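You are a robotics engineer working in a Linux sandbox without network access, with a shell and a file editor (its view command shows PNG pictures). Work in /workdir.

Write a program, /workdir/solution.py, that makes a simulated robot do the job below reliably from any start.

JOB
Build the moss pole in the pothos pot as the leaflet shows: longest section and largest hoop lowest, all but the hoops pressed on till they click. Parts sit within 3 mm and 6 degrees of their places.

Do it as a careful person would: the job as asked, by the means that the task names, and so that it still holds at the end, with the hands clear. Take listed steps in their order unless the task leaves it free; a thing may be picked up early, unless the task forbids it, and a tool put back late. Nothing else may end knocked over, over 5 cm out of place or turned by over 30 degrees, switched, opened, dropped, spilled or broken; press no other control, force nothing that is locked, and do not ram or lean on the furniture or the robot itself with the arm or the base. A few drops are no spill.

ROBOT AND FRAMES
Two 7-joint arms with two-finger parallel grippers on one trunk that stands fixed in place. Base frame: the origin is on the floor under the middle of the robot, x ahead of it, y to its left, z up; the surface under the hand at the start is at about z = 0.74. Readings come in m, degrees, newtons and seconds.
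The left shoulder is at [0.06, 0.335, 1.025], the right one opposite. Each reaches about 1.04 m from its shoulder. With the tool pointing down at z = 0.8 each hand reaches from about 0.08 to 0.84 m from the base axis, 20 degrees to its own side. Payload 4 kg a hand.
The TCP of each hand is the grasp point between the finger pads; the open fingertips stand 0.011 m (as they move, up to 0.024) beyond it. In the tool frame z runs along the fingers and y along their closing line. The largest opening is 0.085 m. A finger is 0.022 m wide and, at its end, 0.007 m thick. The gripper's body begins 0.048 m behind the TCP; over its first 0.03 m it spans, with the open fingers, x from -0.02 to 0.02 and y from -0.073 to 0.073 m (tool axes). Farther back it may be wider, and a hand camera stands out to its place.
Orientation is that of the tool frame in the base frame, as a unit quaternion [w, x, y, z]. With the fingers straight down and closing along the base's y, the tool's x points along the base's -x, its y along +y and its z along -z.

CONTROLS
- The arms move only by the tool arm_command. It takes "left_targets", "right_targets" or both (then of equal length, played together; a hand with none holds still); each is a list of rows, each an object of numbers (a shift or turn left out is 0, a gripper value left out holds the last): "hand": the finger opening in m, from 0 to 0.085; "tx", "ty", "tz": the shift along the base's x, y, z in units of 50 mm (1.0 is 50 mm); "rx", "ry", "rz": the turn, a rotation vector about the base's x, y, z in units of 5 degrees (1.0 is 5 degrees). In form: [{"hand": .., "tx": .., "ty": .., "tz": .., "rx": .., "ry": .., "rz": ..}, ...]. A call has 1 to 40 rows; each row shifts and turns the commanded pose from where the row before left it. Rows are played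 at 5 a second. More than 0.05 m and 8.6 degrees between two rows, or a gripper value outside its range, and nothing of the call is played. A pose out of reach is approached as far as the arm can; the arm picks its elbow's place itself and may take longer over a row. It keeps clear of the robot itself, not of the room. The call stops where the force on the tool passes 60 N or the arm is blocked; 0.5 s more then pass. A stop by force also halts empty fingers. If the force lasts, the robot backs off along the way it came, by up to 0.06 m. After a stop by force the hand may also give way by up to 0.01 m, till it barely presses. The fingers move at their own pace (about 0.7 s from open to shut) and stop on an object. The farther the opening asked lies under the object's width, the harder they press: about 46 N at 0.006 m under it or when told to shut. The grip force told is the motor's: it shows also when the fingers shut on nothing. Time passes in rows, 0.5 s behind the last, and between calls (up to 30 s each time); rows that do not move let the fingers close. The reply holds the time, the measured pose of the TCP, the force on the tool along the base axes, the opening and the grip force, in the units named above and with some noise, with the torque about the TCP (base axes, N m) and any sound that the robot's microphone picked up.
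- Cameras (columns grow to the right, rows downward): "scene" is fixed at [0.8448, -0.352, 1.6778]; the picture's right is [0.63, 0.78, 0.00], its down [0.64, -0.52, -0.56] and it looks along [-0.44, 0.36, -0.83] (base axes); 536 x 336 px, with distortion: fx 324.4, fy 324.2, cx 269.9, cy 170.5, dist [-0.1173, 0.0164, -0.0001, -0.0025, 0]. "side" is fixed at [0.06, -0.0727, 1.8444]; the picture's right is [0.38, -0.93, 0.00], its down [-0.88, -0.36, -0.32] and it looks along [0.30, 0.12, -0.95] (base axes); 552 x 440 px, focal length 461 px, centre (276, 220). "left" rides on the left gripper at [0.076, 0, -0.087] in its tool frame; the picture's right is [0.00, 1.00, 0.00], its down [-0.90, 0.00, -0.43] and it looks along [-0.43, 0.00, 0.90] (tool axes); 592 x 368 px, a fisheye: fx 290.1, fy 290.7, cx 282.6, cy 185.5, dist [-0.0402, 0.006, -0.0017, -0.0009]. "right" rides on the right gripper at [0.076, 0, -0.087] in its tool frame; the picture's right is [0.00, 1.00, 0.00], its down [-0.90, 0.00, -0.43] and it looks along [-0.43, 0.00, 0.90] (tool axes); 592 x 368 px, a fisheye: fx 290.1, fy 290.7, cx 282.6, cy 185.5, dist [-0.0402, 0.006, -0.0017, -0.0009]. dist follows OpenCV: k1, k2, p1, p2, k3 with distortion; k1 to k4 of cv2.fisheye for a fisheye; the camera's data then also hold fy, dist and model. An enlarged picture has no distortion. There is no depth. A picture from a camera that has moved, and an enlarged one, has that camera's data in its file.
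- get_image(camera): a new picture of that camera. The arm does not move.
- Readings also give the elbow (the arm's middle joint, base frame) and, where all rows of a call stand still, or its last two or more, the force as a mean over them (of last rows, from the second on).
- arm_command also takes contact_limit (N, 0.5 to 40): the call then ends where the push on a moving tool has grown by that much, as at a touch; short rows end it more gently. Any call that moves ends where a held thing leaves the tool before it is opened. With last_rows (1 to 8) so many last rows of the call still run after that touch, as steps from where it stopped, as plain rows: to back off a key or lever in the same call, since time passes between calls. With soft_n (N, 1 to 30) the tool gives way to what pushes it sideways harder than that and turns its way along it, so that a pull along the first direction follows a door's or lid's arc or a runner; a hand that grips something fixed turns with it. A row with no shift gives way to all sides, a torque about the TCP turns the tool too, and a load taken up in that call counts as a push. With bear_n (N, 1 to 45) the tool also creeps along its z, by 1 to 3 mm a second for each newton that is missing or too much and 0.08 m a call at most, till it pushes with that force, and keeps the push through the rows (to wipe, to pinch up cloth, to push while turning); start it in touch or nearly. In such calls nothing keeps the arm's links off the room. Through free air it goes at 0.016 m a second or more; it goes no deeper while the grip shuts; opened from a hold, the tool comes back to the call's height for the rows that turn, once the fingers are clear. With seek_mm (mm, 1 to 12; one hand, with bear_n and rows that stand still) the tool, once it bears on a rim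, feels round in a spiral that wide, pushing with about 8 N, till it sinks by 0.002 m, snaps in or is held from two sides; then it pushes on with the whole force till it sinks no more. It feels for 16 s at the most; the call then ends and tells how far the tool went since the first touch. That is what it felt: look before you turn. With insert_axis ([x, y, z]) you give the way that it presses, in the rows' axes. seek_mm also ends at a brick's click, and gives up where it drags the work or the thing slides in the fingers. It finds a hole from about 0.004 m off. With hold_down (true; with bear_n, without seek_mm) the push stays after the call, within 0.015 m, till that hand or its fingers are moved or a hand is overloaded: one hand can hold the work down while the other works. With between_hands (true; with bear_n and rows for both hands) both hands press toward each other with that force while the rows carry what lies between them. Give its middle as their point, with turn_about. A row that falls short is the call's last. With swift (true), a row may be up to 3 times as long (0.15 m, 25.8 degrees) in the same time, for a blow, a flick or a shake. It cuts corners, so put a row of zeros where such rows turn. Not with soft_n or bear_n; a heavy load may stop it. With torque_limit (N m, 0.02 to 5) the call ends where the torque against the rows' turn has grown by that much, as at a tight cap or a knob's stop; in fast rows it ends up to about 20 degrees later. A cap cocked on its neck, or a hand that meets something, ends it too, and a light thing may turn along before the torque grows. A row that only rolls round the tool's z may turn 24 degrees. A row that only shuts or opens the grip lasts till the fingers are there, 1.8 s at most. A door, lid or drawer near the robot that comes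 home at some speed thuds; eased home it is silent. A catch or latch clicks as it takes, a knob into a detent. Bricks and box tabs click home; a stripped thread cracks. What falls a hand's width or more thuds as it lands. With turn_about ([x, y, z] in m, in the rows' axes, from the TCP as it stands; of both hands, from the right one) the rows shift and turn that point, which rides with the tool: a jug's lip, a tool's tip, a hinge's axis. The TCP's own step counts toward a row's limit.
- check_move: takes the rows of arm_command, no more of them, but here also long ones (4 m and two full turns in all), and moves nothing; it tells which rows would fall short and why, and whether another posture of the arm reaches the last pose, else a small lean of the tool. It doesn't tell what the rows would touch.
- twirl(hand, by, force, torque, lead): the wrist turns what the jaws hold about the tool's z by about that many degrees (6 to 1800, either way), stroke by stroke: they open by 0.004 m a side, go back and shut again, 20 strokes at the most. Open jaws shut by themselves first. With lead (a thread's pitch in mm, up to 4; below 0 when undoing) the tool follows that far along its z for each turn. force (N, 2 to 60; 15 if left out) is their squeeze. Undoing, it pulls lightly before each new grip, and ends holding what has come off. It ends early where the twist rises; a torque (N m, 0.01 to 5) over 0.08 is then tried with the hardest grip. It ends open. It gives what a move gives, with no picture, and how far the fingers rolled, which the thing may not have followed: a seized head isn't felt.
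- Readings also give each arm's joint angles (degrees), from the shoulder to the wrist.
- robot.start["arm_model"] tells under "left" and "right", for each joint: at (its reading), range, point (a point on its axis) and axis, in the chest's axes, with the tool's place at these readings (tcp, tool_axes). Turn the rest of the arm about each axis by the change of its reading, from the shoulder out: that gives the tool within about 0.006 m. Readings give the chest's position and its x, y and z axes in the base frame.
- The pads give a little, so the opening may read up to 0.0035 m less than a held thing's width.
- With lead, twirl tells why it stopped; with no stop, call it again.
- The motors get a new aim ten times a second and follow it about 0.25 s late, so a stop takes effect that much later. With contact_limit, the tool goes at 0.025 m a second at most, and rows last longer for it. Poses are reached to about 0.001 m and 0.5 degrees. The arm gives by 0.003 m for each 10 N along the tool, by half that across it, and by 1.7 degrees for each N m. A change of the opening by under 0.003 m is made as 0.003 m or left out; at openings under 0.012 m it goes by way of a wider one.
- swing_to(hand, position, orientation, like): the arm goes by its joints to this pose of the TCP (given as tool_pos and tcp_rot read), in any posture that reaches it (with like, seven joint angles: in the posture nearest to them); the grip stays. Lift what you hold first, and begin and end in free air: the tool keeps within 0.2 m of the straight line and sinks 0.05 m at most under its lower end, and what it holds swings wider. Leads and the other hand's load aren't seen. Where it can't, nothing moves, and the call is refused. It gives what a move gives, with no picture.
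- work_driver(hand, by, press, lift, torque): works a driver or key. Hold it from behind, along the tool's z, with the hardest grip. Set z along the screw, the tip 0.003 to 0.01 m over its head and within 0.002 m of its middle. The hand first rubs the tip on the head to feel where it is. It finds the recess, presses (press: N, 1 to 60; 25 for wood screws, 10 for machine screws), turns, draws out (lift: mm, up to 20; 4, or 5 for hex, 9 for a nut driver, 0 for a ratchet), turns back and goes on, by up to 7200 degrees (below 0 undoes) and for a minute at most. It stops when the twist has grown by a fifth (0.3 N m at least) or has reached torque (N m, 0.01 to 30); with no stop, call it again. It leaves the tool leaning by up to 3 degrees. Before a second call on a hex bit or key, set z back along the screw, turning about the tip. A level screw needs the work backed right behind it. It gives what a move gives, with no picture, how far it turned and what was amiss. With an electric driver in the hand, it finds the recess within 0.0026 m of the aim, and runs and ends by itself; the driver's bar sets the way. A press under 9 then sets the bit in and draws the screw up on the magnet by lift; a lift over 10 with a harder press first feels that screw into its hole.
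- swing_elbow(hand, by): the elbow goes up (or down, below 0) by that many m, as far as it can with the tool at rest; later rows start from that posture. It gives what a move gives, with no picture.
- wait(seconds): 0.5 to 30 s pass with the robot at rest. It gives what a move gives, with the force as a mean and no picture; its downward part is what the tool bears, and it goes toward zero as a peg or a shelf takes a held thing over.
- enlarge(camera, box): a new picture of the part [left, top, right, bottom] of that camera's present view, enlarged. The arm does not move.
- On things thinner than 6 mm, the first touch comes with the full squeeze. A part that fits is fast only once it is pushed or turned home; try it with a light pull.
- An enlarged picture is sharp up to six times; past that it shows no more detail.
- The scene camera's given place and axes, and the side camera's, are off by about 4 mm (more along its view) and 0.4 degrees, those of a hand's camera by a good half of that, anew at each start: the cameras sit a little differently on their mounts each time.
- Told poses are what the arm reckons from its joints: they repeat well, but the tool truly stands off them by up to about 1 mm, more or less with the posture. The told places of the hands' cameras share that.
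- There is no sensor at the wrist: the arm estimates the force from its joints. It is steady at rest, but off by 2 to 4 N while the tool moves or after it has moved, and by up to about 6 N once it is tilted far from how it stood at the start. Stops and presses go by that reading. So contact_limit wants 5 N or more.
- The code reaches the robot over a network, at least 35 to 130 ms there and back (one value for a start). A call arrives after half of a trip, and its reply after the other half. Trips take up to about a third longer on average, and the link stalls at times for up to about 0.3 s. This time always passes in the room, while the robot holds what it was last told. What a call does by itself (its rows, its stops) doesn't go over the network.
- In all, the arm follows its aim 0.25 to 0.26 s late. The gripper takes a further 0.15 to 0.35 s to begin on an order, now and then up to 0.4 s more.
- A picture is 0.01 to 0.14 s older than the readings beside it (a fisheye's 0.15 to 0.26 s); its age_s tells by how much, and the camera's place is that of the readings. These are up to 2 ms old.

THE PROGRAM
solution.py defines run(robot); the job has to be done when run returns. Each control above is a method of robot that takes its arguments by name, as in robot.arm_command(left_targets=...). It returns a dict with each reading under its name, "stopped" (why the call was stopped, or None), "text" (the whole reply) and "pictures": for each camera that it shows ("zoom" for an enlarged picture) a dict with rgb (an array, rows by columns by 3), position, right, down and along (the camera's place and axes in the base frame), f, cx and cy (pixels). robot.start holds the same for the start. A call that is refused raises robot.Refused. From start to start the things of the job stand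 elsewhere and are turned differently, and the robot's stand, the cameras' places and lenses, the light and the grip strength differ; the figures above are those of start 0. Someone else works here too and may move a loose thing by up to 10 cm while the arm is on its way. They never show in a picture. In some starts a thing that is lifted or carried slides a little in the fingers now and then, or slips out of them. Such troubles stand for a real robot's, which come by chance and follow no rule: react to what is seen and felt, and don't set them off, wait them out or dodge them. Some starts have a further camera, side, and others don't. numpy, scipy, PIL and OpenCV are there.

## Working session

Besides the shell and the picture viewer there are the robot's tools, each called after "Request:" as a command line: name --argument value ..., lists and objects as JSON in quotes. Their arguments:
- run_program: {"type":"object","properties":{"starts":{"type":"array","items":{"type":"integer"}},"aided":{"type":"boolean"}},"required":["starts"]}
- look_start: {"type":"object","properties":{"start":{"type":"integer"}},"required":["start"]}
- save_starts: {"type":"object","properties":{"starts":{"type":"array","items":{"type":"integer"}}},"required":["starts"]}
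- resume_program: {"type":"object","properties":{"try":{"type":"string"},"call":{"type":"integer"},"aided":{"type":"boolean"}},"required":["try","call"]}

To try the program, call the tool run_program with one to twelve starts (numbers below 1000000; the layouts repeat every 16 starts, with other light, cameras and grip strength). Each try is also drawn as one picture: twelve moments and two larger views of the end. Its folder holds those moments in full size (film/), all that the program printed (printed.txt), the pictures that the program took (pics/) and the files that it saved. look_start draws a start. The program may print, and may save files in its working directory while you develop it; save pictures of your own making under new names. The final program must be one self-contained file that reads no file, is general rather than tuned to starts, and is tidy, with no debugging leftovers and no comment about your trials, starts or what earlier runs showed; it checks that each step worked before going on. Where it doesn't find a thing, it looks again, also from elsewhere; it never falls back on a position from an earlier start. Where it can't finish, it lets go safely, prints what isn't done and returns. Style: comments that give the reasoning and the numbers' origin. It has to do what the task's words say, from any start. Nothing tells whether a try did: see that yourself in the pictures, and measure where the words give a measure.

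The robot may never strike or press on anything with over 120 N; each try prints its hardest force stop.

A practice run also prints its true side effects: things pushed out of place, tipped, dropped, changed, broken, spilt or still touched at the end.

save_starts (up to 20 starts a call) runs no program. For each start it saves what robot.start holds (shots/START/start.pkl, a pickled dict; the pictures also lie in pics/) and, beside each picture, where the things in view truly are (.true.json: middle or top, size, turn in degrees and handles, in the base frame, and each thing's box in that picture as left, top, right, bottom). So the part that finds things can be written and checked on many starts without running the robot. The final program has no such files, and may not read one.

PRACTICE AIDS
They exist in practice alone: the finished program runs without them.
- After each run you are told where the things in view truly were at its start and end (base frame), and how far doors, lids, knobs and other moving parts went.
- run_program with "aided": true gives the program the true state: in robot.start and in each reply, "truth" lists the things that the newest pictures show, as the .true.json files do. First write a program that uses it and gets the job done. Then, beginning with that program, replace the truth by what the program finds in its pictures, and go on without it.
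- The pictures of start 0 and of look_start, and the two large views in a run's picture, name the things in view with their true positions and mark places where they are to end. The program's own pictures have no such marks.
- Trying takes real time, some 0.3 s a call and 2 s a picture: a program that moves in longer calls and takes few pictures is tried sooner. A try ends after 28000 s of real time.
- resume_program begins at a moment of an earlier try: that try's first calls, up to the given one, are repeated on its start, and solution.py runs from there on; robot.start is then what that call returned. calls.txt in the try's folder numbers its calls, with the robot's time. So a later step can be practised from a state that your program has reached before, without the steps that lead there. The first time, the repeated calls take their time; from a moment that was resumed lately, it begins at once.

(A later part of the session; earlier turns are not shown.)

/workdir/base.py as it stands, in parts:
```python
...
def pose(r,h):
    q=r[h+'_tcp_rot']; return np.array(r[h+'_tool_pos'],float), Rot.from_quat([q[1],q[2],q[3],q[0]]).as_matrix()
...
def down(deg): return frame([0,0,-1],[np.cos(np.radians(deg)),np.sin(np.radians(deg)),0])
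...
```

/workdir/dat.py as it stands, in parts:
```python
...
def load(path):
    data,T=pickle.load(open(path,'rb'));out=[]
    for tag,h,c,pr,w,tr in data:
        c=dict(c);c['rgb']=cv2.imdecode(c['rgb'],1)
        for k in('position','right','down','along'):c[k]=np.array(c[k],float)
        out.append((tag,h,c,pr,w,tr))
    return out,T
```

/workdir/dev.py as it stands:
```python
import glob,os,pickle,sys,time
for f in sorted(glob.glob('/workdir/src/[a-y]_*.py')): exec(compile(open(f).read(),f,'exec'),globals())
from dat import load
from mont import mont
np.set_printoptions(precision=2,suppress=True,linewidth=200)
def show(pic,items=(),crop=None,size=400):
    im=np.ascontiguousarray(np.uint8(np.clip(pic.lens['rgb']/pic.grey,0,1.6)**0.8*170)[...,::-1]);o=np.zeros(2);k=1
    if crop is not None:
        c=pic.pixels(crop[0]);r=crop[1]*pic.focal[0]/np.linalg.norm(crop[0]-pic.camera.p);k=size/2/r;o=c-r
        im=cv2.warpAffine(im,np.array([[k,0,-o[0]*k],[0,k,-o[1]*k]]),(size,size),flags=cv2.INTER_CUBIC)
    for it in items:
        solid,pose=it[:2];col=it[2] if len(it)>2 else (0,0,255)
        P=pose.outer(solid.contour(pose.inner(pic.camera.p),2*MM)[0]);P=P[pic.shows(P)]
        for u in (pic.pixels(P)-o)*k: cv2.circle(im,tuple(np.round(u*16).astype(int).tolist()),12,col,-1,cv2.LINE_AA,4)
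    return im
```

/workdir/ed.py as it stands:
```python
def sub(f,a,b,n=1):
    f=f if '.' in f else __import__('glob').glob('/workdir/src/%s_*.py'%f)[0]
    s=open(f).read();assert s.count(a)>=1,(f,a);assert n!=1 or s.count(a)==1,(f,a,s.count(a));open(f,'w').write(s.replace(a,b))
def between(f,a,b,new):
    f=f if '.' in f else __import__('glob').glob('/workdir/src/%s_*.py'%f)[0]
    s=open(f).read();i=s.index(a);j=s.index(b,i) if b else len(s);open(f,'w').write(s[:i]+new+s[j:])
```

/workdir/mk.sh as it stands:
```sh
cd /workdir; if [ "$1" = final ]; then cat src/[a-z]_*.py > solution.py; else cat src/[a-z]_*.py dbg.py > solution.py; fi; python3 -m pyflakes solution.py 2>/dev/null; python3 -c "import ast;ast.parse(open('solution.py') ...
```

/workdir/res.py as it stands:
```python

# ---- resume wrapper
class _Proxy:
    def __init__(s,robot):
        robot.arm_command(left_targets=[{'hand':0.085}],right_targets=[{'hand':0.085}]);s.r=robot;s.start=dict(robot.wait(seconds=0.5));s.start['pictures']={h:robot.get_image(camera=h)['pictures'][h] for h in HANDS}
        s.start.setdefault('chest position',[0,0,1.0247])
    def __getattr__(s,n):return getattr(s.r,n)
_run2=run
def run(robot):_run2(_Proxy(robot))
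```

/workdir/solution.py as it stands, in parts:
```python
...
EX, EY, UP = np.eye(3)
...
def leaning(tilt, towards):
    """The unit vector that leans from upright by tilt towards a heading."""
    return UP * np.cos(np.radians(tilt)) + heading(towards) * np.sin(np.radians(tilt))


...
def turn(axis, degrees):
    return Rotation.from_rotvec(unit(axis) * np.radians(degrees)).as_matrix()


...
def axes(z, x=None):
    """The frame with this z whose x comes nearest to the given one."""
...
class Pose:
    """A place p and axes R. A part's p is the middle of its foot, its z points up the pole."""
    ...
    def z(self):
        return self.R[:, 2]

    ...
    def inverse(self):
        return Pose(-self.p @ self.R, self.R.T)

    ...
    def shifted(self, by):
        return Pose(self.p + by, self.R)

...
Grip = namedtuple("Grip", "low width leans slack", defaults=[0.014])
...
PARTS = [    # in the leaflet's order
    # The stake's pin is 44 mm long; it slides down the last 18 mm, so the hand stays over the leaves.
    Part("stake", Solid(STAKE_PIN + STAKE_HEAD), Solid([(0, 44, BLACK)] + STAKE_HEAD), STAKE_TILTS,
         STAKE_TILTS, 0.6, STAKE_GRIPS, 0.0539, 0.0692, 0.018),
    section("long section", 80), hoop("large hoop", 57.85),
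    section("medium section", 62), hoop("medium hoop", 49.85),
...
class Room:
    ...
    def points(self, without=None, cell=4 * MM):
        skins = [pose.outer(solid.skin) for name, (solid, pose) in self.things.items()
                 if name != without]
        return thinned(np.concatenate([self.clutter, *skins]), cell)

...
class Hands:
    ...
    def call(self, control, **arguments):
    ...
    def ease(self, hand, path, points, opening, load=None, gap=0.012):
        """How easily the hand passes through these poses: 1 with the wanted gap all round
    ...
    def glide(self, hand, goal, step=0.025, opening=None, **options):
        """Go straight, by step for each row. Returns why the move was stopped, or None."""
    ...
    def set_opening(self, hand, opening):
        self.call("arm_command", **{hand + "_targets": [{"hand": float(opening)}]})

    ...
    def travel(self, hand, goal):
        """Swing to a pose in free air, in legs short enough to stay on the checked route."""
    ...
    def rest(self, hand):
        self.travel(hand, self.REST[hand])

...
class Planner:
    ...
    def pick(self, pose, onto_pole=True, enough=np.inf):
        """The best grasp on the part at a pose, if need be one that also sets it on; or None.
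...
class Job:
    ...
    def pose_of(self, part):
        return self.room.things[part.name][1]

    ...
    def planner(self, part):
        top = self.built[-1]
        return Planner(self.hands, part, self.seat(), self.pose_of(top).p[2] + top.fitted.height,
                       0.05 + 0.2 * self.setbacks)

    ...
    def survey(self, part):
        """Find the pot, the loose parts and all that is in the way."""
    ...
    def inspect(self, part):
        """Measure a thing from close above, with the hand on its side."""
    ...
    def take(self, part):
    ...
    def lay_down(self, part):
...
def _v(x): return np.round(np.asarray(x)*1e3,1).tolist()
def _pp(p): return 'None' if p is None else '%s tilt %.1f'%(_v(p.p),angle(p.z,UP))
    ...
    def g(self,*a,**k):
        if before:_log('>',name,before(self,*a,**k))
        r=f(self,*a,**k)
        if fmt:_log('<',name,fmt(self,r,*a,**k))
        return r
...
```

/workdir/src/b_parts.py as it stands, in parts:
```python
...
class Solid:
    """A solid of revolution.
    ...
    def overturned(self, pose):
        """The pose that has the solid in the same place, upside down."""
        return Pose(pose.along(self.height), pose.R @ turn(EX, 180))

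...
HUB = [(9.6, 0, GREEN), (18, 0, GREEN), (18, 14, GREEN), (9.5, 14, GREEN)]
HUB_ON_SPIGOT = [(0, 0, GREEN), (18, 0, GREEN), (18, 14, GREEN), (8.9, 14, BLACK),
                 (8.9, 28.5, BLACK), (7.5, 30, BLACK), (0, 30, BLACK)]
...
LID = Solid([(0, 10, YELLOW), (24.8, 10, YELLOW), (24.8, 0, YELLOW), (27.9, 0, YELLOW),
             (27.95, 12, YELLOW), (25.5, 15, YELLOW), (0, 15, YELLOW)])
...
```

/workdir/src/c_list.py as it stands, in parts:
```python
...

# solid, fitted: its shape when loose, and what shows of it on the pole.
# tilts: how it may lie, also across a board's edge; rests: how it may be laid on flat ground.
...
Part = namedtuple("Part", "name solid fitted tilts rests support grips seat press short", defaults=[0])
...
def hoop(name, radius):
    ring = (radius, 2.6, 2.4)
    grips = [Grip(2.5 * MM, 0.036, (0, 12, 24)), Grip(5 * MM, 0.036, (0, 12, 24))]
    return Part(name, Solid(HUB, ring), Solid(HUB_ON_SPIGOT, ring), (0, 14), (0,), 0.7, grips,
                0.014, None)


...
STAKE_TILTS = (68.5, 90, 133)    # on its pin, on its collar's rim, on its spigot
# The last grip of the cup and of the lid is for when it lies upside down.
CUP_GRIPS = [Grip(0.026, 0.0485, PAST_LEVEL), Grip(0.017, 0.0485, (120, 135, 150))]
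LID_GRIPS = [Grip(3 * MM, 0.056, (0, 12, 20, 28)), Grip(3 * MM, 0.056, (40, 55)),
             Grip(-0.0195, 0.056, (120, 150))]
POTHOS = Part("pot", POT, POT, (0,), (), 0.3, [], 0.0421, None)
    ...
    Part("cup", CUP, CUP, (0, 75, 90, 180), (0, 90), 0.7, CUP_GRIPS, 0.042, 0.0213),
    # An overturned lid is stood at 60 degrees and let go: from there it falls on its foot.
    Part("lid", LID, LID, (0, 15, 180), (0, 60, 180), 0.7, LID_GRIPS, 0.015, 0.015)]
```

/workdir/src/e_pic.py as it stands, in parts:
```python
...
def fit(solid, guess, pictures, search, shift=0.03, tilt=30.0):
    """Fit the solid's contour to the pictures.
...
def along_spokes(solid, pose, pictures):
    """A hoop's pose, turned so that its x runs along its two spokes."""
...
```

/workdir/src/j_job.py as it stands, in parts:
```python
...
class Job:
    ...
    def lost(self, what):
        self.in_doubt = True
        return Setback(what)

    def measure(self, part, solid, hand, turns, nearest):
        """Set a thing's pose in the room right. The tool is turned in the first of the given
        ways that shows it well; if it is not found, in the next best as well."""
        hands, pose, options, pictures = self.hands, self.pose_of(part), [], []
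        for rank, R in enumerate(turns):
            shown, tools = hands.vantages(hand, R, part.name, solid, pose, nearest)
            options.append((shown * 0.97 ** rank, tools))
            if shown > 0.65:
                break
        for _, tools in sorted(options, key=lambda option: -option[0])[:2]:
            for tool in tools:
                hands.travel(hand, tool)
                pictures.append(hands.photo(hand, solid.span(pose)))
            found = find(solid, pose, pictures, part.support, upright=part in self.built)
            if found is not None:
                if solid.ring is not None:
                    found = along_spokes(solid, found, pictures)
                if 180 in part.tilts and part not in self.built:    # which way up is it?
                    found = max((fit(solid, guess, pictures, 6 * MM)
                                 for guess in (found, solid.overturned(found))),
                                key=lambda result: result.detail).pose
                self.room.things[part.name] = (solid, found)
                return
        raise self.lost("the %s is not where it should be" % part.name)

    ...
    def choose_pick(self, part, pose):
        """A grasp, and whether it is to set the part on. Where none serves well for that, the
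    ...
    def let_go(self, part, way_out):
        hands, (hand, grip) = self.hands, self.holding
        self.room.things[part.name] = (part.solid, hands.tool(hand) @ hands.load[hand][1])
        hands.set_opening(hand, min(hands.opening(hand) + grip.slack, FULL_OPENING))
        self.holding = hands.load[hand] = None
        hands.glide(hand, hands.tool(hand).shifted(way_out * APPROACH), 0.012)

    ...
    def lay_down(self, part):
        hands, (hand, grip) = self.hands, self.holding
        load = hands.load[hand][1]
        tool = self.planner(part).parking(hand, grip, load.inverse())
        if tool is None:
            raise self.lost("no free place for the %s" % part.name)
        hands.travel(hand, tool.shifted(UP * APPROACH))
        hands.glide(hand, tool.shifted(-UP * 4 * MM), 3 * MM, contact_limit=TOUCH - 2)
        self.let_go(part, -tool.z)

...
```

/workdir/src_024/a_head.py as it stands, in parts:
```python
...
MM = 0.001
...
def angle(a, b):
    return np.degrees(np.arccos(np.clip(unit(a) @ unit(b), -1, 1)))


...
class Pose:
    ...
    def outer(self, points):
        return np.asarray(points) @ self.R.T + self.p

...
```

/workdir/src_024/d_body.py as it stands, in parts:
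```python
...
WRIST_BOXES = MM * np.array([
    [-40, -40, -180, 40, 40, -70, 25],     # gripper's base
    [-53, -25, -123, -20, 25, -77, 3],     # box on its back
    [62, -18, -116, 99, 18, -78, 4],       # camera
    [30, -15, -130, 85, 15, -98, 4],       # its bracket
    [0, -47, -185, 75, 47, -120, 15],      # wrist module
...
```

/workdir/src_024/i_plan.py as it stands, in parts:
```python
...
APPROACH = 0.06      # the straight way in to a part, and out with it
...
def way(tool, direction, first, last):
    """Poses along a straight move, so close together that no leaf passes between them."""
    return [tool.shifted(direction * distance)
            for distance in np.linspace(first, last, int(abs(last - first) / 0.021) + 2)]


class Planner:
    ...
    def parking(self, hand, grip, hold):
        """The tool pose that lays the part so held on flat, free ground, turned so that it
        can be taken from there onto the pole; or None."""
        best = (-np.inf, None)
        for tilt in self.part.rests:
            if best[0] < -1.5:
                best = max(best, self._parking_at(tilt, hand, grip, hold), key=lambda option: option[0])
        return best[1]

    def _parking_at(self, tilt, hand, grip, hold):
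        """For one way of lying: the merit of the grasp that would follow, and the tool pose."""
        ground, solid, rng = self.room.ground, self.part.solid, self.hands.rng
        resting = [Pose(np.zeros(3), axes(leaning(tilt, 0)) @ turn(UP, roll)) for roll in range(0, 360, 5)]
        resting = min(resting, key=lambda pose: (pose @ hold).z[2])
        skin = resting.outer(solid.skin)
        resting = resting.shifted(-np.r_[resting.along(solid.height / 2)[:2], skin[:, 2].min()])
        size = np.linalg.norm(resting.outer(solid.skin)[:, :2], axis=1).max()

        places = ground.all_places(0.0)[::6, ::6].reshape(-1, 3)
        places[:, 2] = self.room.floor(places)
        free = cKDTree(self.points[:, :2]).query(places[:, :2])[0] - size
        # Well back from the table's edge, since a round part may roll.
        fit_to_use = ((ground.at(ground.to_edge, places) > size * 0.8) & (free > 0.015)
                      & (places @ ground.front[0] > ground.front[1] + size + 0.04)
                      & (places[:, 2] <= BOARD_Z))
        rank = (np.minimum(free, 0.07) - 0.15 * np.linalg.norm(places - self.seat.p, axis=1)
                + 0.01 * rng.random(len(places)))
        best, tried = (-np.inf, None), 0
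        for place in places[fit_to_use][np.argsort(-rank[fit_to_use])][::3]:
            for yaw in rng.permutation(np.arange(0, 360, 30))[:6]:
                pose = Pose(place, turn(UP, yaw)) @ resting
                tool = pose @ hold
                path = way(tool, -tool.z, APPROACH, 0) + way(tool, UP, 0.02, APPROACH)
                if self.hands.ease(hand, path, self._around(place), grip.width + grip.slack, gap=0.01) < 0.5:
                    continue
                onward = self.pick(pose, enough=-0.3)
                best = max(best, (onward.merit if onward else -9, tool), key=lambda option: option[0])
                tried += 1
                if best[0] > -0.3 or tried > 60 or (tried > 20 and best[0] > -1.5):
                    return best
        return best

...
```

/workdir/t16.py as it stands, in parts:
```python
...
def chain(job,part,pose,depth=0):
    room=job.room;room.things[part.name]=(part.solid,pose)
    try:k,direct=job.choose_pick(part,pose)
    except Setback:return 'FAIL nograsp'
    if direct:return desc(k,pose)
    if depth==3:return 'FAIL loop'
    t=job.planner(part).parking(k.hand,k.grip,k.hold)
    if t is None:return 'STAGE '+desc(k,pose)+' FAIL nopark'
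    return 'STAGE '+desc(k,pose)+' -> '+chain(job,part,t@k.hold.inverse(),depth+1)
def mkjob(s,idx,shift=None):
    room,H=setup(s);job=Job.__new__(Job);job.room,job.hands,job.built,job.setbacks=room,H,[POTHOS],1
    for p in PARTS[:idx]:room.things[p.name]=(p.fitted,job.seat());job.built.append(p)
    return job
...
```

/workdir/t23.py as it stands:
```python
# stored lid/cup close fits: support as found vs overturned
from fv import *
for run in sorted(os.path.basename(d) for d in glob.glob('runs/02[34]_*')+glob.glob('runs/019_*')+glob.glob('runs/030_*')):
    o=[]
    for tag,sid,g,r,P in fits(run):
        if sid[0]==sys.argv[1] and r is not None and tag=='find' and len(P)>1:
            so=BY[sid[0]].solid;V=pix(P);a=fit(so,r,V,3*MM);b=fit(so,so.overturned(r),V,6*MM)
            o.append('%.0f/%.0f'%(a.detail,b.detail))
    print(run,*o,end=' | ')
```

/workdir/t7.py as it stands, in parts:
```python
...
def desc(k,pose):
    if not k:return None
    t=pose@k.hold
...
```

Request:
run_program --starts '[1,10]' --aided true

```text
start 1: the program ran to its end; ended at 289 s after 185 calls; force stops 0; side effects: mp hoop2 is still touched; picture: runs/032_start1/film.png
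truly, at the start (base frame, m): potted pothos middle [0.487, 0.078, 0.815], turned 94.0 degrees; large hoop middle [0.598, -0.15, 0.756], turned 110.0 degrees; medium hoop middle [0.56, -0.317, 0.756], turned -152.0 degrees; small hoop middle [0.39, -0.148, 0.756], turned -126.0 degrees; black stake middle [0.372, 0.237, 0.772], turned -89.0 degrees; long coir section middle [0.594, 0.545, 0.771], turned -42.0 degrees; medium coir section middle [0.514, 0.466, 0.772], turned 54.0 degrees; short coir section middle [0.43, 0.441, 0.772], turned 49.0 degrees; white drip cup middle [0.429, -0.254, 0.775], turned -109.0 degrees; yellow lid middle [0.342, -0.359, 0.755], turned 52.0 degrees; left pole parts board middle [0.485, 0.39, 0.768], turned -85.0 degrees; right pole parts board middle [0.497, -0.225, 0.744], turned -86.0 degrees; pole leaflet middle [0.823, 0.034, 0.873], turned -98.0 degrees
truly, at the end (base frame, m): potted pothos middle [0.487, 0.078, 0.815], turned 94.0 degrees; large hoop middle [0.541, -0.164, 0.756], turned 109.0 degrees; medium hoop middle [0.56, -0.317, 0.756], turned -152.0 degrees; small hoop middle [0.311, 0.496, 1.102], turned 70.0 degrees; black stake middle [0.372, 0.237, 0.772], turned -89.0 degrees; long coir section middle [0.594, 0.545, 0.771], turned -42.0 degrees; medium coir section middle [0.514, 0.466, 0.772], turned 54.0 degrees; short coir section middle [0.43, 0.441, 0.772], turned 49.0 degrees; white drip cup middle [0.429, -0.254, 0.775], turned -109.0 degrees; yellow lid middle [0.452, -0.191, 0.756], turned -121.0 degrees; right pole parts board middle [0.497, -0.225, 0.744], turned -86.0 degrees; left pole parts board middle [0.485, 0.39, 0.768], turned -85.0 degrees
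large hoop Setback('the large hoop is no longer where it was')
small hoop AttributeError("'NoneType' object has no attribute 'along'")
   true [('yellow lid', [0.452, -0.191, 0.756], 180)]

start 10: the program ran to its end; ended at 246 s after 149 calls; force stops 0; side effects: none; picture: runs/032_start10/film.png
truly, at the start (base frame, m): potted pothos middle [0.508, 0.035, 0.815], turned -92.0 degrees; large hoop middle [0.525, -0.215, 0.756], turned -90.0 degrees; medium hoop middle [0.55, -0.374, 0.756], turned -71.0 degrees; small hoop middle [0.294, -0.116, 0.754], turned 23.0 degrees; black stake middle [0.342, 0.278, 0.772], turned -1.0 degrees; long coir section middle [0.468, 0.48, 0.771], turned -5.0 degrees; medium coir section middle [0.553, 0.472, 0.771], turned 175.0 degrees; short coir section middle [0.378, 0.197, 0.771], turned -17.0 degrees; white drip cup middle [0.323, -0.301, 0.775], turned -111.0 degrees; yellow lid middle [0.313, -0.385, 0.756], turned 140.0 degrees; right pole parts board middle [0.455, -0.275, 0.744], turned -90.0 degrees; pole leaflet middle [0.774, -0.098, 0.873], turned -89.0 degrees; left pole parts board middle [0.468, 0.344, 0.768], turned -94.0 degrees
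truly, at the end (base frame, m): potted pothos middle [0.508, 0.035, 0.815], turned -92.0 degrees; large hoop middle [0.433, -0.055, 0.797], turned 101.0 degrees; medium hoop middle [0.55, -0.374, 0.756], turned -71.0 degrees; small hoop middle [0.294, -0.116, 0.754], turned 23.0 degrees; black stake middle [0.342, 0.278, 0.772], turned -1.0 degrees; long coir section middle [0.468, 0.48, 0.771], turned -5.0 degrees; medium coir section middle [0.553, 0.472, 0.771], turned 175.0 degrees; short coir section middle [0.378, 0.197, 0.771], turned -17.0 degrees; white drip cup middle [0.323, -0.301, 0.775], turned -111.0 degrees; yellow lid middle [0.313, -0.385, 0.756], turned 140.0 degrees; right pole parts board middle [0.455, -0.275, 0.744], turned -90.0 degrees; left pole parts board middle [0.468, 0.344, 0.768], turned -94.0 degrees; green tape gun middle [0.446, 0.698, 0.769], turned 4.0 degrees
   true [('large hoop', [0.433, -0.055, 0.797], 106)]
small hoop TypeError('cannot unpack non-iterable NoneType object')
lid TypeError('cannot unpack non-iterable NoneType object')
```

```bash
cd /workdir; cat > exp13.py <<'EOF'

def _run(robot):
    job=Job(robot);job.survey(PARTS[0]);H=job.hands
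    def tr(n):
        t=[(t['name'],np.round(t['centre'],3).tolist(),t['tilt']) for t in robot.get_image(camera='scene')['truth'] if n in t['name']];print('   true',t);return t
    def cp(part,pose):
        pl=job.planner(part);g=pl._grasps
        pl._grasps=lambda pose:[x for x in g(pose) if x[1][3]==1]
        return pl.pick(pose,False),False
    job.choose_pick=cp
    for p in (PARTS[2],PARTS[4],PARTS[6]):
      for att in range(2):
        try:
            p=p._replace(grips=[Grip(p.grips[0].low,p.grips[0].width,(24,40,55))])
            if job.in_doubt:job.survey(p)
            job.inspect(p);home=job.pose_of(p).p
            job.take(p);hand,grip=job.holding;load=H.load[hand][1];best=None
            pts=job.room.points();T=cKDTree(pts[:,:2])
            for _ in range(20000):
                xy=home[:2]+H.rng.normal(size=2)*0.05
                if T.query(xy)[0]<0.07 or xy[0]<0.33:continue
                R=axes(leaning(H.rng.uniform(125,150),H.rng.uniform(0,360)))@turn(UP,H.rng.uniform(0,360))
                tool=Pose([*xy,H.rng.uniform(0.82,0.93)],R)@load.inverse()
                if abs(tool.R[2,1])<0.2 and tool.z[2]<0.25 and H.ease(hand,[tool,tool.shifted(-tool.z*0.06)],pts,0.06,H.load[hand])>0.6:best=tool;break
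            if best is None:print('no place');job.lay_down(p);break
            H.travel(hand,best);H.set_opening(hand,0.05);job.holding=H.load[hand]=None;H.glide(hand,H.tool(hand).shifted(-best.z*0.07));H.call('wait',seconds=1.5)
            job.room.things[p.name]=(p.solid,Pose([*xy,0.75],np.eye(3)));H.glide(hand,H.tool(hand).shifted(UP*0.1));H.rest(hand);tr(p.name);break
        except (Setback,KeyError,TypeError,AttributeError) as e:print(p.name,repr(e))
EOF
sh mk.sh; cat exp13.py >> solution.py
```

```text
(no output)
```

Request:
run_program --starts '[0,10]' --aided true

```text
start 0: the program ran to its end; ended at 338 s after 182 calls; force stops 0; side effects: none; picture: runs/033_start0/film.png
truly, at the start (base frame, m): potted pothos middle [0.342, 0.034, 0.815], turned 5.0 degrees; large hoop middle [0.479, -0.208, 0.756], turned -93.0 degrees; medium hoop middle [0.472, -0.346, 0.756], turned -93.0 degrees; small hoop middle [0.319, -0.163, 0.756], turned -127.0 degrees; black stake middle [0.533, 0.449, 0.763], turned -15.0 degrees; long coir section middle [0.451, 0.391, 0.772], turned 144.0 degrees; medium coir section middle [0.385, 0.443, 0.772], turned 29.0 degrees; short coir section middle [0.367, 0.256, 0.772], turned -83.0 degrees; white drip cup middle [0.345, -0.34, 0.775], turned -119.0 degrees; yellow lid middle [0.236, -0.271, 0.754], turned 155.0 degrees; right pole parts board middle [0.406, -0.265, 0.744], turned -93.0 degrees; left pole parts board middle [0.378, 0.348, 0.768], turned -93.0 degrees; pole leaflet middle [0.721, -0.022, 0.873], turned -97.0 degrees
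truly, at the end (base frame, m): potted pothos middle [0.342, 0.034, 0.815], turned 5.0 degrees; large hoop middle [0.472, -0.174, 0.756], turned 119.0 degrees; medium hoop middle [0.527, -0.356, 0.756], turned -91.0 degrees; small hoop middle [0.311, -0.156, 0.756], turned -119.0 degrees; black stake middle [0.533, 0.449, 0.763], turned -15.0 degrees; long coir section middle [0.451, 0.391, 0.772], turned 144.0 degrees; medium coir section middle [0.385, 0.443, 0.772], turned 29.0 degrees; short coir section middle [0.367, 0.256, 0.772], turned -83.0 degrees; white drip cup middle [0.345, -0.34, 0.775], turned -119.0 degrees; yellow lid middle [0.236, -0.271, 0.754], turned 155.0 degrees; right pole parts board middle [0.406, -0.265, 0.744], turned -93.0 degrees; pole leaflet middle [0.721, -0.022, 0.873], turned -97.0 degrees
no place
no place
no place

start 10: the program ran to its end; ended at 365 s after 200 calls; force stops 0; side effects: mp hoop0 on the floor; picture: runs/033_start10/film.png
truly, at the start (base frame, m): potted pothos middle [0.508, 0.035, 0.815], turned -92.0 degrees; large hoop middle [0.525, -0.215, 0.756], turned -90.0 degrees; medium hoop middle [0.55, -0.374, 0.756], turned -71.0 degrees; small hoop middle [0.294, -0.116, 0.754], turned 23.0 degrees; black stake middle [0.342, 0.278, 0.772], turned -1.0 degrees; long coir section middle [0.468, 0.48, 0.771], turned -5.0 degrees; medium coir section middle [0.553, 0.472, 0.771], turned 175.0 degrees; short coir section middle [0.378, 0.197, 0.771], turned -17.0 degrees; white drip cup middle [0.323, -0.301, 0.775], turned -111.0 degrees; yellow lid middle [0.313, -0.385, 0.756], turned 140.0 degrees; right pole parts board middle [0.455, -0.275, 0.744], turned -90.0 degrees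; pole leaflet middle [0.774, -0.098, 0.873], turned -89.0 degrees; left pole parts board middle [0.468, 0.344, 0.768], turned -94.0 degrees
truly, at the end (base frame, m): potted pothos middle [0.508, 0.035, 0.815], turned -92.0 degrees; large hoop middle [0.261, -0.153, 0.007], turned 61.0 degrees; medium hoop middle [0.347, -0.438, 0.753], turned 52.0 degrees; small hoop middle [0.527, 0.261, 0.756], turned -90.0 degrees; black stake middle [0.342, 0.278, 0.772], turned -1.0 degrees; long coir section middle [0.468, 0.48, 0.771], turned -5.0 degrees; medium coir section middle [0.553, 0.472, 0.771], turned 175.0 degrees; short coir section middle [0.378, 0.197, 0.771], turned -17.0 degrees; white drip cup middle [0.329, -0.299, 0.775], turned -110.0 degrees; yellow lid middle [0.313, -0.383, 0.756], turned 139.0 degrees; left pole parts board middle [0.468, 0.344, 0.768], turned -94.0 degrees; pole leaflet middle [0.774, -0.098, 0.873], turned -89.0 degrees; green tape gun middle [0.446, 0.698, 0.769], turned 4.0 degrees
   true [('large hoop', [0.261, -0.153, 0.007], 0)]
   true [('medium hoop', [0.347, -0.438, 0.753], 163)]
no place
```

```bash
cd /workdir; cat fv.py | head -30; for n in "large hoop" "small hoop"; do python3 - "$n" <<'EOF'
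import sys
exec(open('t23.py').read().replace("glob.glob('runs/019_*')+glob.glob('runs/030_*')","[]").replace("tag=='find' and len(P)>1","tag=='find' and len(P)>1 and r.p[2]<0.8"))
EOF
echo; done
```

```text
from dev import *
BY={p.name:p for p in [POTHOS]+PARTS}
def fits(run):
    out=[]
    for tag,sid,g,r,P in pickle.load(open(glob.glob(f'runs/{run}/fits.pkl')[0],'rb')):
        out.append((tag,sid,Pose(*g),r and Pose(*r),P))
    return out
def pix(P):
    V=[]
    for c,cam,tool,op,ld,grey in P:
        c=dict(c);c['rgb']=cv2.imdecode(c['rgb'],1)
        V.append(Picture(c,Pose(*cam),Pose(*tool),op,ld and(BY[ld[0]].solid,Pose(*ld[1:])),grey))
    return V
if __name__=='__main__':
    ims=[]
    for a in sys.argv[1:]:
        run,ids=a.split(':');F=fits(run)
        for i in map(int,ids.split(',')):
            tag,sid,g,r,P=F[i];so=getattr(BY[sid[0]],sid[1]);p=r or g
            for v in pix(P):ims.append(show(v,[(so,p,(0,0,255) if r else(255,0,0))],(p.along(so.height/2),max(so.radius,so.height/2)*1.35),400))
    mont(ims,min(4,len(ims)),'v/a.png')
023_start13 344/118 | 023_start14 410/142 | 023_start15 414/139 | 023_start16 297/112 | 023_start17 | 023_start18 423/153 | 023_start20 399/137 | 023_start23 383/130 | 024_start17 420/142 | 024_start19 394/152 | 024_start21 382/124 | 024_start22 364/130 | 024_start24 421/159 | 024_start25 417/146 | 024_start26 289/101 | 024_start27 410/149 | 
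023_start13 371/142 | 023_start14 373/128 | 023_start15 416/150 | 023_start16 345/118 | 023_start17 | 023_start18 392/153 | 023_start20 362/155 | 023_start23 419/168 | 024_start17 432/182 | 024_start19 434/139 | 024_start21 421/174 | 024_start22 424/174 | 024_start24 420/158 | 024_start25 400/126 | 024_start26 378/144 | 024_start27 423/129 | 
```

```bash
cd /workdir; cat > e1.py <<'EOF'
from ed import *
sub('c','''# solid, fitted: its''','''# An overturned hoop or lid is taken 120 degrees from its axis, stood on its rim at this tilt
# and let go. It then falls on its foot; the lid would do so from up to 70 degrees.
TOPPLING = 60


def overturned_grip(width):
    return Grip(-0.0195, width, (120, 150))    # the pads then end 11.5 mm beyond the part's foot


# solid, fitted: its''')
sub('c','''    grips = [Grip(2.5 * MM, 0.036, (0, 12, 24)), Grip(5 * MM, 0.036, (0, 12, 24))]
    return Part(name, Solid(HUB, ring), Solid(HUB_ON_SPIGOT, ring), (0, 14), (0,), 0.7, grips,
                0.014, None)''','''    grips = [Grip(2.5 * MM, 0.036, (0, 12, 24)), Grip(5 * MM, 0.036, (0, 12, 24)),
             overturned_grip(0.036)]
    return Part(name, Solid(HUB, ring), Solid(HUB_ON_SPIGOT, ring), (0, 14, 180), (0, TOPPLING, 180),
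                0.7, grips, 0.014, None)''')
sub('c','''# The last grip of the cup and of the lid is for when it lies upside down.
''','''# The cup's last grip is for when it stands upside down.
''')
sub('c','''LID_GRIPS = [Grip(3 * MM, 0.056, (0, 12, 20, 28)), Grip(3 * MM, 0.056, (40, 55)),
             Grip(-0.0195, 0.056, (120, 150))]''','''LID_GRIPS = [Grip(3 * MM, 0.056, (0, 12, 20, 28)), Grip(3 * MM, 0.056, (40, 55)), overturned_grip(0.056)]''')
sub('c','''    # An overturned lid is stood at 60 degrees and let go: from there it falls on its foot.
    Part("lid", LID, LID, (0, 15, 180), (0, 60, 180),''','''    Part("lid", LID, LID, (0, 15, 180), (0, TOPPLING, 180),''')
sub('i','''        """The tool pose that lays the part so held on flat, free ground, turned so that it
        can be taken from there onto the pole; or None."""
        best = (-np.inf, None)
        for tilt in self.part.rests:
            if best[0] < -1.5:''','''        """The tool pose that lays the part so held on flat, free ground, turned so that it
        can be taken from there onto the pole, and the way out from there; or None."""
        best = (-np.inf, None)
        for tilt in self.part.rests:
            if best[0] < -1.5 and (tilt != TOPPLING or hold.z[2] > 0):''')
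sub('i','''the merit of the grasp that would follow, and the tool pose."""''','''the merit of the grasp that would follow, and the parking."""''')
sub('i','''        size = np.linalg.norm(resting''','''        if tilt == TOPPLING:    # the camera then hangs lowest, and may need up to 35 mm more room
            camera = (resting @ hold).outer(WRIST_BOXES[2, 3:6])
            resting = resting.shifted(UP * np.clip(0.014 - camera[2], 0, 0.035))
        size = np.linalg.norm(resting''')
sub('i','''                path = way(tool, -tool.z, APPROACH, 0) + way(tool, UP, 0.02, APPROACH)
''','''                # What topples leans over the fingers; they leave it level, so as not to lift it.
                way_out = -tool.z * ([1.8, 1.8, 0] if tilt == TOPPLING else 1)
                path = way(tool, way_out, APPROACH, 0) + way(tool, UP, 0.02, APPROACH)
''')
sub('i','''                best = max(best, (onward.merit if onward else -9, tool), key=lambda option: option[0])
''','''                best = max(best, (onward.merit if onward else -9, (tool, way_out)),
                           key=lambda option: option[0])
''')
sub('j','''        tool = self.planner(part).parking(hand, grip, load.inverse())
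        if tool is None:
            raise self.lost("no free place for the %s" % part.name)
''','''        parking = self.planner(part).parking(hand, grip, load.inverse())
        if parking is None:
            raise self.lost("no free place for the %s" % part.name)
        tool, way_out = parking
''')
sub('j','''        self.let_go(part, -tool.z)''','''        self.let_go(part, way_out)''')
sub('j','''                if solid.ring is not None:
                    found = along_spokes(solid, found, pictures)
                if 180 in part.tilts and part not in self.built:    # which way up is it?
                    found = max((fit(solid, guess, pictures, 6 * MM)
                                 for guess in (found, solid.overturned(found))),
                                key=lambda result: result.detail).pose
''','''                if 180 in part.tilts and solid is part.solid and part not in self.built:
                    found = max((fit(solid, guess, pictures, 6 * MM)    # which way up is it?
                                 for guess in (found, solid.overturned(found))),
                                key=lambda result: result.detail).pose
                if solid.ring is not None:
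                    found = along_spokes(solid, found, pictures)
''')
EOF
python3 e1.py; sed -i 's/t@k.hold.inverse()/t[0]@k.hold.inverse()/' t16.py t7.py
cat > t24.py <<'EOF'
from t16 import *
for s in map(int,sys.argv[1:]):
  for idx in (2,6,8):
    job=mkjob(s,idx);part=PARTS[idx];room=job.room;pose=room.things[part.name][1]
    q=part.solid.overturned(pose);room.things[part.name]=(part.solid,q);t0=time.time();o=[]
    for _ in range(3):
        try:k,direct=job.choose_pick(part,q)
        except Setback:o.append('NOGRASP');break
        o.append(desc(k,q))
        if direct:break
        t=job.planner(part).parking(k.hand,k.grip,k.hold)
        if t is None:o.append('NOPARK');break
        q=t[0]@k.hold.inverse();o.append('-> %.0f z%.0f'%(angle(q.z,UP),1e3*(q.outer(part.solid.skin)[:,2].min()-0.74)))
        if angle(q.z,UP)<70:break
        room.things[part.name]=(part.solid,q)
    print(s,part.name,o,'%.0fs'%(time.time()-t0),flush=True)
EOF
nproc; (python3 t24.py 9 0 & python3 t24.py 3 1 & python3 t24.py 2 5 & wait)
```

```text
2
2 large hoop ['r m-0.6 w36 th120v tilt60', '-> 60 z6'] 18s
9 large hoop ['r m-0.8 w36 th120v tilt60', '-> 60 z15'] 20s
9 small hoop ['r m-0.9 w36 th120v tilt60', '-> 60 z29'] 30s
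3 large hoop ['r m-1.2 w36 th150^ tilt30', '-> 180 z9', 'r m-1.5 w36 th150^ tilt30', '-> 180 z9', 'r m-0.8 w36 th120v tilt60', '-> 60 z6'] 68s
2 small hoop ['r m-1.3 w36 th150^ tilt30', '-> 180 z9', 'r m-0.9 w36 th120v tilt60', '-> 60 z29'] 65s
2 lid ['r m-0.6 w56 th120v tilt59 slant', '-> 60 z43'] 9s
3 small hoop ['l m-1.6 w36 th120v tilt63', '-> 60 z29'] 26s
9 lid ['r m-1.2 w56 th150^ tilt30', '-> 180 z9', 'r m-0.4 w56 th120v tilt60', '-> 60 z43'] 47s
5 large hoop ['r m-0.7 w36 th120v tilt60', '-> 60 z15'] 12s
0 large hoop ['r m-0.8 w36 th120v tilt60 slant', '-> 60 z15'] 20s
5 small hoop ['r m-1.3 w36 th150^ tilt30', '-> 180 z9', 'r m-0.7 w36 th120v tilt60 slant', '-> 60 z29'] 51s
5 lid ['r m-1.1 w56 th120v tilt61', '-> 60 z43'] 10s
3 lid ['r m-1.1 w56 th150^ tilt29', '-> 180 z9', 'l m-0.7 w56 th120v tilt60', '-> 60 z43'] 78s
1 large hoop ['r m-0.6 w36 th120v tilt60', '-> 60 z15'] 9s
1 small hoop ['r m-1.5 w36 th150^ tilt30', '-> 180 z9', 'r m-0.9 w36 th120v tilt60 slant', '-> 60 z29'] 27s
0 small hoop ['r m-1.4 w36 th150^ tilt30', '-> 180 z9', 'r m-1.6 w36 th150^ tilt30', '-> 180 z9', 'r m-1.6 w36 th150^ tilt30', '-> 180 z9'] 95s
1 lid ['r m-0.6 w56 th120^ tilt44', '-> 60 z9'] 6s
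0 lid ['r m-0.6 w56 th120^ tilt45', '-> 60 z9'] 16s
```

```bash
cd /workdir; cat > exp14.py <<'EOF'

def _run(robot):
    job=Job(robot);job.survey(PARTS[0]);print({n:(_v(x[1].p),round(angle(x[1].z,UP))) for n,x in job.room.things.items() if 'hoop' in n or n=='lid'})
    def tr(n):print('   true',[(t['name'],np.round(t['centre'],3).tolist(),t['tilt']) for t in robot.get_image(camera='scene')['truth'] if n in t['name']])
    for p in PARTS:
        if p.name!='cup' and p.name in job.room.things and job.pose_of(p).z[2]<-0.7 or p.name=='medium hoop' and 'large hoop' not in job.room.things:
          for i in range(5):
            try:
                if job.in_doubt:job.survey(p)
                job.inspect(p);print(p.name,_pp(job.pose_of(p)));tr(p.name)
                if job.pose_of(p).z[2]>0.8:break
                job.take(p);job.lay_down(p);tr(p.name)
            except (Setback,KeyError) as e:print(p.name,repr(e));job.setbacks+=1
EOF
sh mk.sh; cat exp14.py res.py >> solution.py; tail -3 runs/033_start10/calls.txt | cut -c1-200
```

```text
196 360.9 s arm_command
197 362.6 s arm_command
198 364.9 s arm_command
```

Request:
resume_program --try "029_start25" --call 192 --aided true

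```text
start 25: the program ran to its end; ended at 406 s after 93 calls; force stops 1, the hardest at 68 N; side effects: none; picture: runs/034_start25/film.png
truly, at the start (base frame, m): potted pothos middle [0.541, 0.136, 0.815], turned -101.0 degrees; large hoop middle [0.619, -0.096, 0.756], turned 117.0 degrees; medium hoop middle [0.568, -0.243, 0.756], turned -92.0 degrees; small hoop middle [0.451, -0.062, 0.756], turned -75.0 degrees; black stake middle [0.622, 0.313, 0.772], turned -95.0 degrees; long coir section middle [0.464, 0.51, 0.772], turned 92.0 degrees; medium coir section middle [0.46, 0.571, 0.771], turned -120.0 degrees; short coir section middle [0.34, 0.523, 0.772], turned -117.0 degrees; white drip cup middle [0.414, -0.185, 0.775], turned -92.0 degrees; yellow lid middle [0.38, -0.28, 0.756], turned -151.0 degrees; left pole parts board middle [0.478, 0.44, 0.768], turned -88.0 degrees; right pole parts board middle [0.5, -0.163, 0.744], turned -92.0 degrees; pole leaflet middle [0.817, 0.171, 0.873], turned -89.0 degrees
truly, at the end (base frame, m): potted pothos middle [0.541, 0.136, 0.815], turned -101.0 degrees; large hoop middle [0.619, -0.096, 0.756], turned 117.0 degrees; medium hoop middle [0.568, -0.243, 0.756], turned -92.0 degrees; small hoop middle [0.383, -0.049, 0.756], turned -120.0 degrees; black stake middle [0.622, 0.313, 0.772], turned -95.0 degrees; long coir section middle [0.464, 0.51, 0.772], turned 92.0 degrees; medium coir section middle [0.46, 0.571, 0.771], turned -120.0 degrees; short coir section middle [0.34, 0.523, 0.772], turned -117.0 degrees; white drip cup middle [0.343, -0.303, 0.774], turned 116.0 degrees; yellow lid middle [0.42, -0.214, 0.756], turned 90.0 degrees; pole leaflet middle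 [0.817, 0.171, 0.873], turned -89.0 degrees; right pole parts board middle [0.5, -0.163, 0.744], turned -92.0 degrees
{'large hoop': ([618.5, -93.1, 746.6], 0), 'medium hoop': ([567.3, -240.6, 747.1], 0), 'small hoop': ([381.5, -46.3, 746.9], 1), 'lid': ([420.1, -211.4, 744.3], 12)}
```

Request:
resume_program --try "033_start10" --call 200 --aided true

```text
refused: call: 1 to 198 in that try
```

```bash
cd /workdir; grep -n "force on the tool\|!" runs/034_start25/log.txt | head -5; sed -i "s/if p.name!='cup' and p.name in job.room.things and job.pose_of(p).z\[2\]<-0.7 or p.name=='medium hoop' and 'large hoop' not in job.room.things:/if p.name in ('lid','medium hoop'):/" exp14.py; cat exp14.py; sh mk.sh; cat exp14.py res.py >> solution.py
```

```text
def _run(robot):
    job=Job(robot);job.survey(PARTS[0]);print({n:(_v(x[1].p),round(angle(x[1].z,UP))) for n,x in job.room.things.items() if 'hoop' in n or n=='lid'})
    def tr(n):print('   true',[(t['name'],np.round(t['centre'],3).tolist(),t['tilt']) for t in robot.get_image(camera='scene')['truth'] if n in t['name']])
    for p in PARTS:
        if p.name in ('lid','medium hoop'):
          for i in range(5):
            try:
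                if job.in_doubt:job.survey(p)
                job.inspect(p);print(p.name,_pp(job.pose_of(p)));tr(p.name)
                if job.pose_of(p).z[2]>0.8:break
                job.take(p);job.lay_down(p);tr(p.name)
            except (Setback,KeyError) as e:print(p.name,repr(e));job.setbacks+=1
```

Request:
resume_program --try "029_start25" --call 192 --aided true

```text
start 25: the program ran to its end; ended at 746 s after 247 calls; force stops 0; side effects: none; picture: runs/035_start25/film.png
truly, at the start (base frame, m): potted pothos middle [0.541, 0.136, 0.815], turned -101.0 degrees; large hoop middle [0.619, -0.096, 0.756], turned 117.0 degrees; medium hoop middle [0.568, -0.243, 0.756], turned -92.0 degrees; small hoop middle [0.451, -0.062, 0.756], turned -75.0 degrees; black stake middle [0.622, 0.313, 0.772], turned -95.0 degrees; long coir section middle [0.464, 0.51, 0.772], turned 92.0 degrees; medium coir section middle [0.46, 0.571, 0.771], turned -120.0 degrees; short coir section middle [0.34, 0.523, 0.772], turned -117.0 degrees; white drip cup middle [0.414, -0.185, 0.775], turned -92.0 degrees; yellow lid middle [0.38, -0.28, 0.756], turned -151.0 degrees; left pole parts board middle [0.478, 0.44, 0.768], turned -88.0 degrees; right pole parts board middle [0.5, -0.163, 0.744], turned -92.0 degrees; pole leaflet middle [0.817, 0.171, 0.873], turned -89.0 degrees
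truly, at the end (base frame, m): potted pothos middle [0.541, 0.136, 0.815], turned -101.0 degrees; large hoop middle [0.619, -0.096, 0.756], turned 117.0 degrees; medium hoop middle [0.568, -0.243, 0.756], turned -92.0 degrees; small hoop middle [0.383, -0.049, 0.756], turned -120.0 degrees; black stake middle [0.622, 0.313, 0.772], turned -95.0 degrees; long coir section middle [0.464, 0.51, 0.772], turned 92.0 degrees; medium coir section middle [0.46, 0.571, 0.771], turned -120.0 degrees; short coir section middle [0.34, 0.523, 0.772], turned -117.0 degrees; white drip cup middle [0.343, -0.303, 0.774], turned 116.0 degrees; yellow lid middle [0.578, 0.408, 0.756], turned -50.0 degrees; left pole parts board middle [0.478, 0.44, 0.768], turned -88.0 degrees; pole leaflet middle [0.817, 0.171, 0.873], turned -89.0 degrees; green tape gun middle [0.496, 0.798, 0.769], turned 4.0 degrees; yellow cloth middle [0.797, 0.748, 0.765], its own corners [[0.865, 0.813, 0.741], [0.811, 0.728, 0.741], [0.716, 0.616, 0.741], [0.759, 0.841, 0.744]], 25% lying open; right pole parts board middle [0.5, -0.163, 0.744], turned -92.0 degrees
{'large hoop': ([618.6, -93.1, 746.8], 1), 'medium hoop': ([567.2, -240.6, 747.1], 1), 'small hoop': ([381.7, -46.3, 747.6], 1), 'lid': ([420.4, -211.2, 744.3], 13)}
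medium hoop [566.9, -242.2, 748.4] tilt 0.4
   true [('medium hoop', [0.568, -0.243, 0.756], 0)]
lid [419.7, -213.4, 763.4] tilt 178.9
   true [('yellow lid', [0.42, -0.214, 0.756], 180)]
   true [('yellow lid', [0.578, 0.408, 0.756], 0)]
lid Setback('the lid is not where it should be')
lid [577.7, 408.6, 748.0] tilt 0.3
   true [('yellow lid', [0.578, 0.408, 0.756], 0)]
```

Request:
resume_program --try "033_start10" --call 198 --aided true

```text
start 10: the program ran to its end; ended at 516 s after 107 calls; force stops 0; side effects: mp hoop0 on the floor; mp hoop1 on the floor; picture: runs/036_start10/film.png
truly, at the start (base frame, m): potted pothos middle [0.508, 0.035, 0.815], turned -92.0 degrees; large hoop middle [0.525, -0.215, 0.756], turned -90.0 degrees; medium hoop middle [0.55, -0.374, 0.756], turned -71.0 degrees; small hoop middle [0.294, -0.116, 0.754], turned 23.0 degrees; black stake middle [0.342, 0.278, 0.772], turned -1.0 degrees; long coir section middle [0.468, 0.48, 0.771], turned -5.0 degrees; medium coir section middle [0.553, 0.472, 0.771], turned 175.0 degrees; short coir section middle [0.378, 0.197, 0.771], turned -17.0 degrees; white drip cup middle [0.323, -0.301, 0.775], turned -111.0 degrees; yellow lid middle [0.313, -0.385, 0.756], turned 140.0 degrees; right pole parts board middle [0.455, -0.275, 0.744], turned -90.0 degrees; pole leaflet middle [0.774, -0.098, 0.873], turned -89.0 degrees; left pole parts board middle [0.468, 0.344, 0.768], turned -94.0 degrees
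truly, at the end (base frame, m): potted pothos middle [0.508, 0.035, 0.815], turned -92.0 degrees; large hoop middle [-0.004, -0.341, 0.007], turned -63.0 degrees; medium hoop middle [-0.043, 3.349, 0.047], turned -91.0 degrees; small hoop middle [0.527, 0.261, 0.756], turned -90.0 degrees; black stake middle [0.342, 0.278, 0.772], turned -1.0 degrees; long coir section middle [0.468, 0.48, 0.771], turned -5.0 degrees; medium coir section middle [0.553, 0.472, 0.771], turned 175.0 degrees; short coir section middle [0.378, 0.197, 0.771], turned -17.0 degrees; white drip cup middle [0.323, -0.301, 0.775], turned -111.0 degrees; yellow lid middle [0.313, -0.385, 0.756], turned 139.0 degrees; right pole parts board middle [0.455, -0.275, 0.744], turned -90.0 degrees; left pole parts board middle [0.468, 0.344, 0.768], turned -94.0 degrees; green tape gun middle [0.446, 0.698, 0.769], turned 4.0 degrees
{'small hoop': ([525.9, 261.7, 748.3], 1), 'lid': ([312.3, -384.2, 750.4], 1)}
medium hoop KeyError('medium hoop')
medium hoop KeyError('medium hoop')
medium hoop KeyError('medium hoop')
medium hoop KeyError('medium hoop')
medium hoop KeyError('medium hoop')
lid [313.0, -384.9, 748.8] tilt 0.4
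   true [('yellow lid', [0.313, -0.385, 0.756], 0)]
```

```bash
cd /workdir; cat > exp15.py <<'EOF'

def _run(robot):
    job=Job(robot);job.survey(PARTS[0])
    def tr(n):print('   true',[(t['name'],np.round(t['centre'],3).tolist(),t['tilt']) for t in robot.get_image(camera='scene')['truth'] if n in t['name']])
    for p in (PARTS[2],PARTS[6]):
        try:
            if job.in_doubt:job.survey(p)
            job.inspect(p);so=Solid(HUB,(p.solid.ring[0]/MM,11.4,2.4));m=p._replace(solid=so,rests=(TOPPLING,),grips=[Grip(-0.0195,0.036,(120,))])
            job.room.things[p.name]=(so,so.overturned(job.pose_of(p)));job.take(m);job.lay_down(m);tr(p.name)
            job.room.things[p.name]=(p.solid,job.pose_of(p));job.in_doubt=True
        except (Setback,KeyError) as e:print('flip',p.name,repr(e));job.room.things[p.name]=(p.solid,job.pose_of(p));job.in_doubt=True;continue
        for i in range(5):
            try:
                if job.in_doubt:job.survey(p);print('survey',_pp(job.pose_of(p)))
                job.inspect(p);print(p.name,_pp(job.pose_of(p)))
                if job.pose_of(p).z[2]>0.8:break
                job.take(p);job.lay_down(p);tr(p.name)
            except (Setback,KeyError) as e:print(p.name,repr(e));job.setbacks+=1
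EOF
grep -n "BY\|_sid\|def _pack\|\.solid" dbg.py | head; sh mk.sh; cat exp15.py >> solution.py
```

```text
37:        P.append((c,(p.camera.p,p.camera.R),(p.tool.p,p.tool.R),p.opening,None if p.load is None else([q.name for q in PARTS if q.solid is p.load[0]][0],p.load[1].p,p.load[1].R),p.grey))
```

```bash
cd /workdir; sed -n 25,52p dbg.py | cut -c1-260
```

```text
    try:r=_call(self,control,**k)
    except Setback as e:
        _S['n']-=0;_log('  !REFUSED',control,str(e)[:80],k.get('like') and np.round(k['like']).tolist(),k.get('position') and _v(k['position']));raise
    if r.get('stopped') or r.get('heard'):_log('  !',control,(r.get('stopped') or '').split('; the comm')[0][11:100].replace('the force on the tool changed by as much as was asked','TOUCH'),r.get('heard'),[(h,r.get(h+'_force'),r.get(h+'_width')) for h in HANDS
    if 'reach' in r['text'] or 'short' in r['text']:_log('  !text',[l for l in r['text'].split('\n') if 'reach' in l or 'short' in l][:2])
    return r
Hands.call=_c
_find=find
def _keep(tag,solid,guess,pose,pictures):
    sid=[(p.name,w) for p in [POTHOS]+PARTS for w in('solid','fitted') if getattr(p,w) is solid][0];P=[]
    for p in pictures:
        c=dict(p.lens);c['rgb']=cv2.imencode('.jpg',c['rgb'],[1,95])[1]
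        P.append((c,(p.camera.p,p.camera.R),(p.tool.p,p.tool.R),p.opening,None if p.load is None else([q.name for q in PARTS if q.solid is p.load[0]][0],p.load[1].p,p.load[1].R),p.grey))
    _FITS.append((tag,sid,(guess.p,guess.R),None if pose is None else(pose.p,pose.R),P));return len(_FITS)-1
def find(solid,guess,pictures,usual,upright=False):
    _S['in']=1;p=_find(solid,guess,pictures,usual,upright);f=_fit(solid,p or guess,pictures,3*MM,tilt=0.5 if upright else 30);_S['in']=0
    _log('  find F%d'%_keep('find',solid,guess,p,pictures),'n',len(pictures),'sup %.2f/%.2f'%(f.support,usual),'d',None if p is None else(_v(p.p-guess.p),float(round(angle(p.z,guess.z),1))),' '.join(_S.pop('v',[])));return p
_fit=fit
def fit(solid,guess,pictures,search,*a,**k):
    f=_fit(solid,guess,pictures,search,*a,**k)
    if search==5*MM and not _S.get('in'):_log('  last F%d'%_keep('last',solid,guess,f.pose,pictures),'sup %.2f'%f.support,_v(f.pose.p-guess.p))
    return f
_wrap(Job,'survey',lambda s,r,p:({n:_v(x[1].p) for n,x in s.room.things.items()},{h:_v(e) for h,e in s.hands.mount_error.items()}),lambda s,p:'')
_wrap(Job,'inspect',lambda s,r,p:_pp(s.pose_of(p)),lambda s,p:p.name)
_wrap(Job,'choose_pick',lambda s,r,p,pose:(lambda k:('' if r[1] else 'STAGE ')+"%s m%.1f w%.0f slack%.0f th%.0f%s tilt%.0f exit%.0f"%(k.hand,k.merit,k.grip.width*1e3,k.grip.slack*1e3,angle(-k.hold.z,UP),'^' if k.hold.R[2,0]>0 else 'v',angle(-(pose@k.hold).z,UP
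_wrap(Job,'take',lambda s,r,p:s.hands.opening(s.holding[0]))
for _n in('set_on','press','lay_down'):_wrap(Job,_n,lambda s,r,p:(r,_pp(s.pose_of(p)) if p.name in s.room.things else None),lambda s,p:p.name)
_wrap(Job,'measure_seat',lambda s,r,h,R:_pp(r))
```

```bash
cd /workdir; sh mk.sh; (echo "def _keep(*a):return 0"; cat exp15.py) >> solution.py; python3 -m pyflakes solution.py | head
```

```text
python3.13: No module named pyflakes
```

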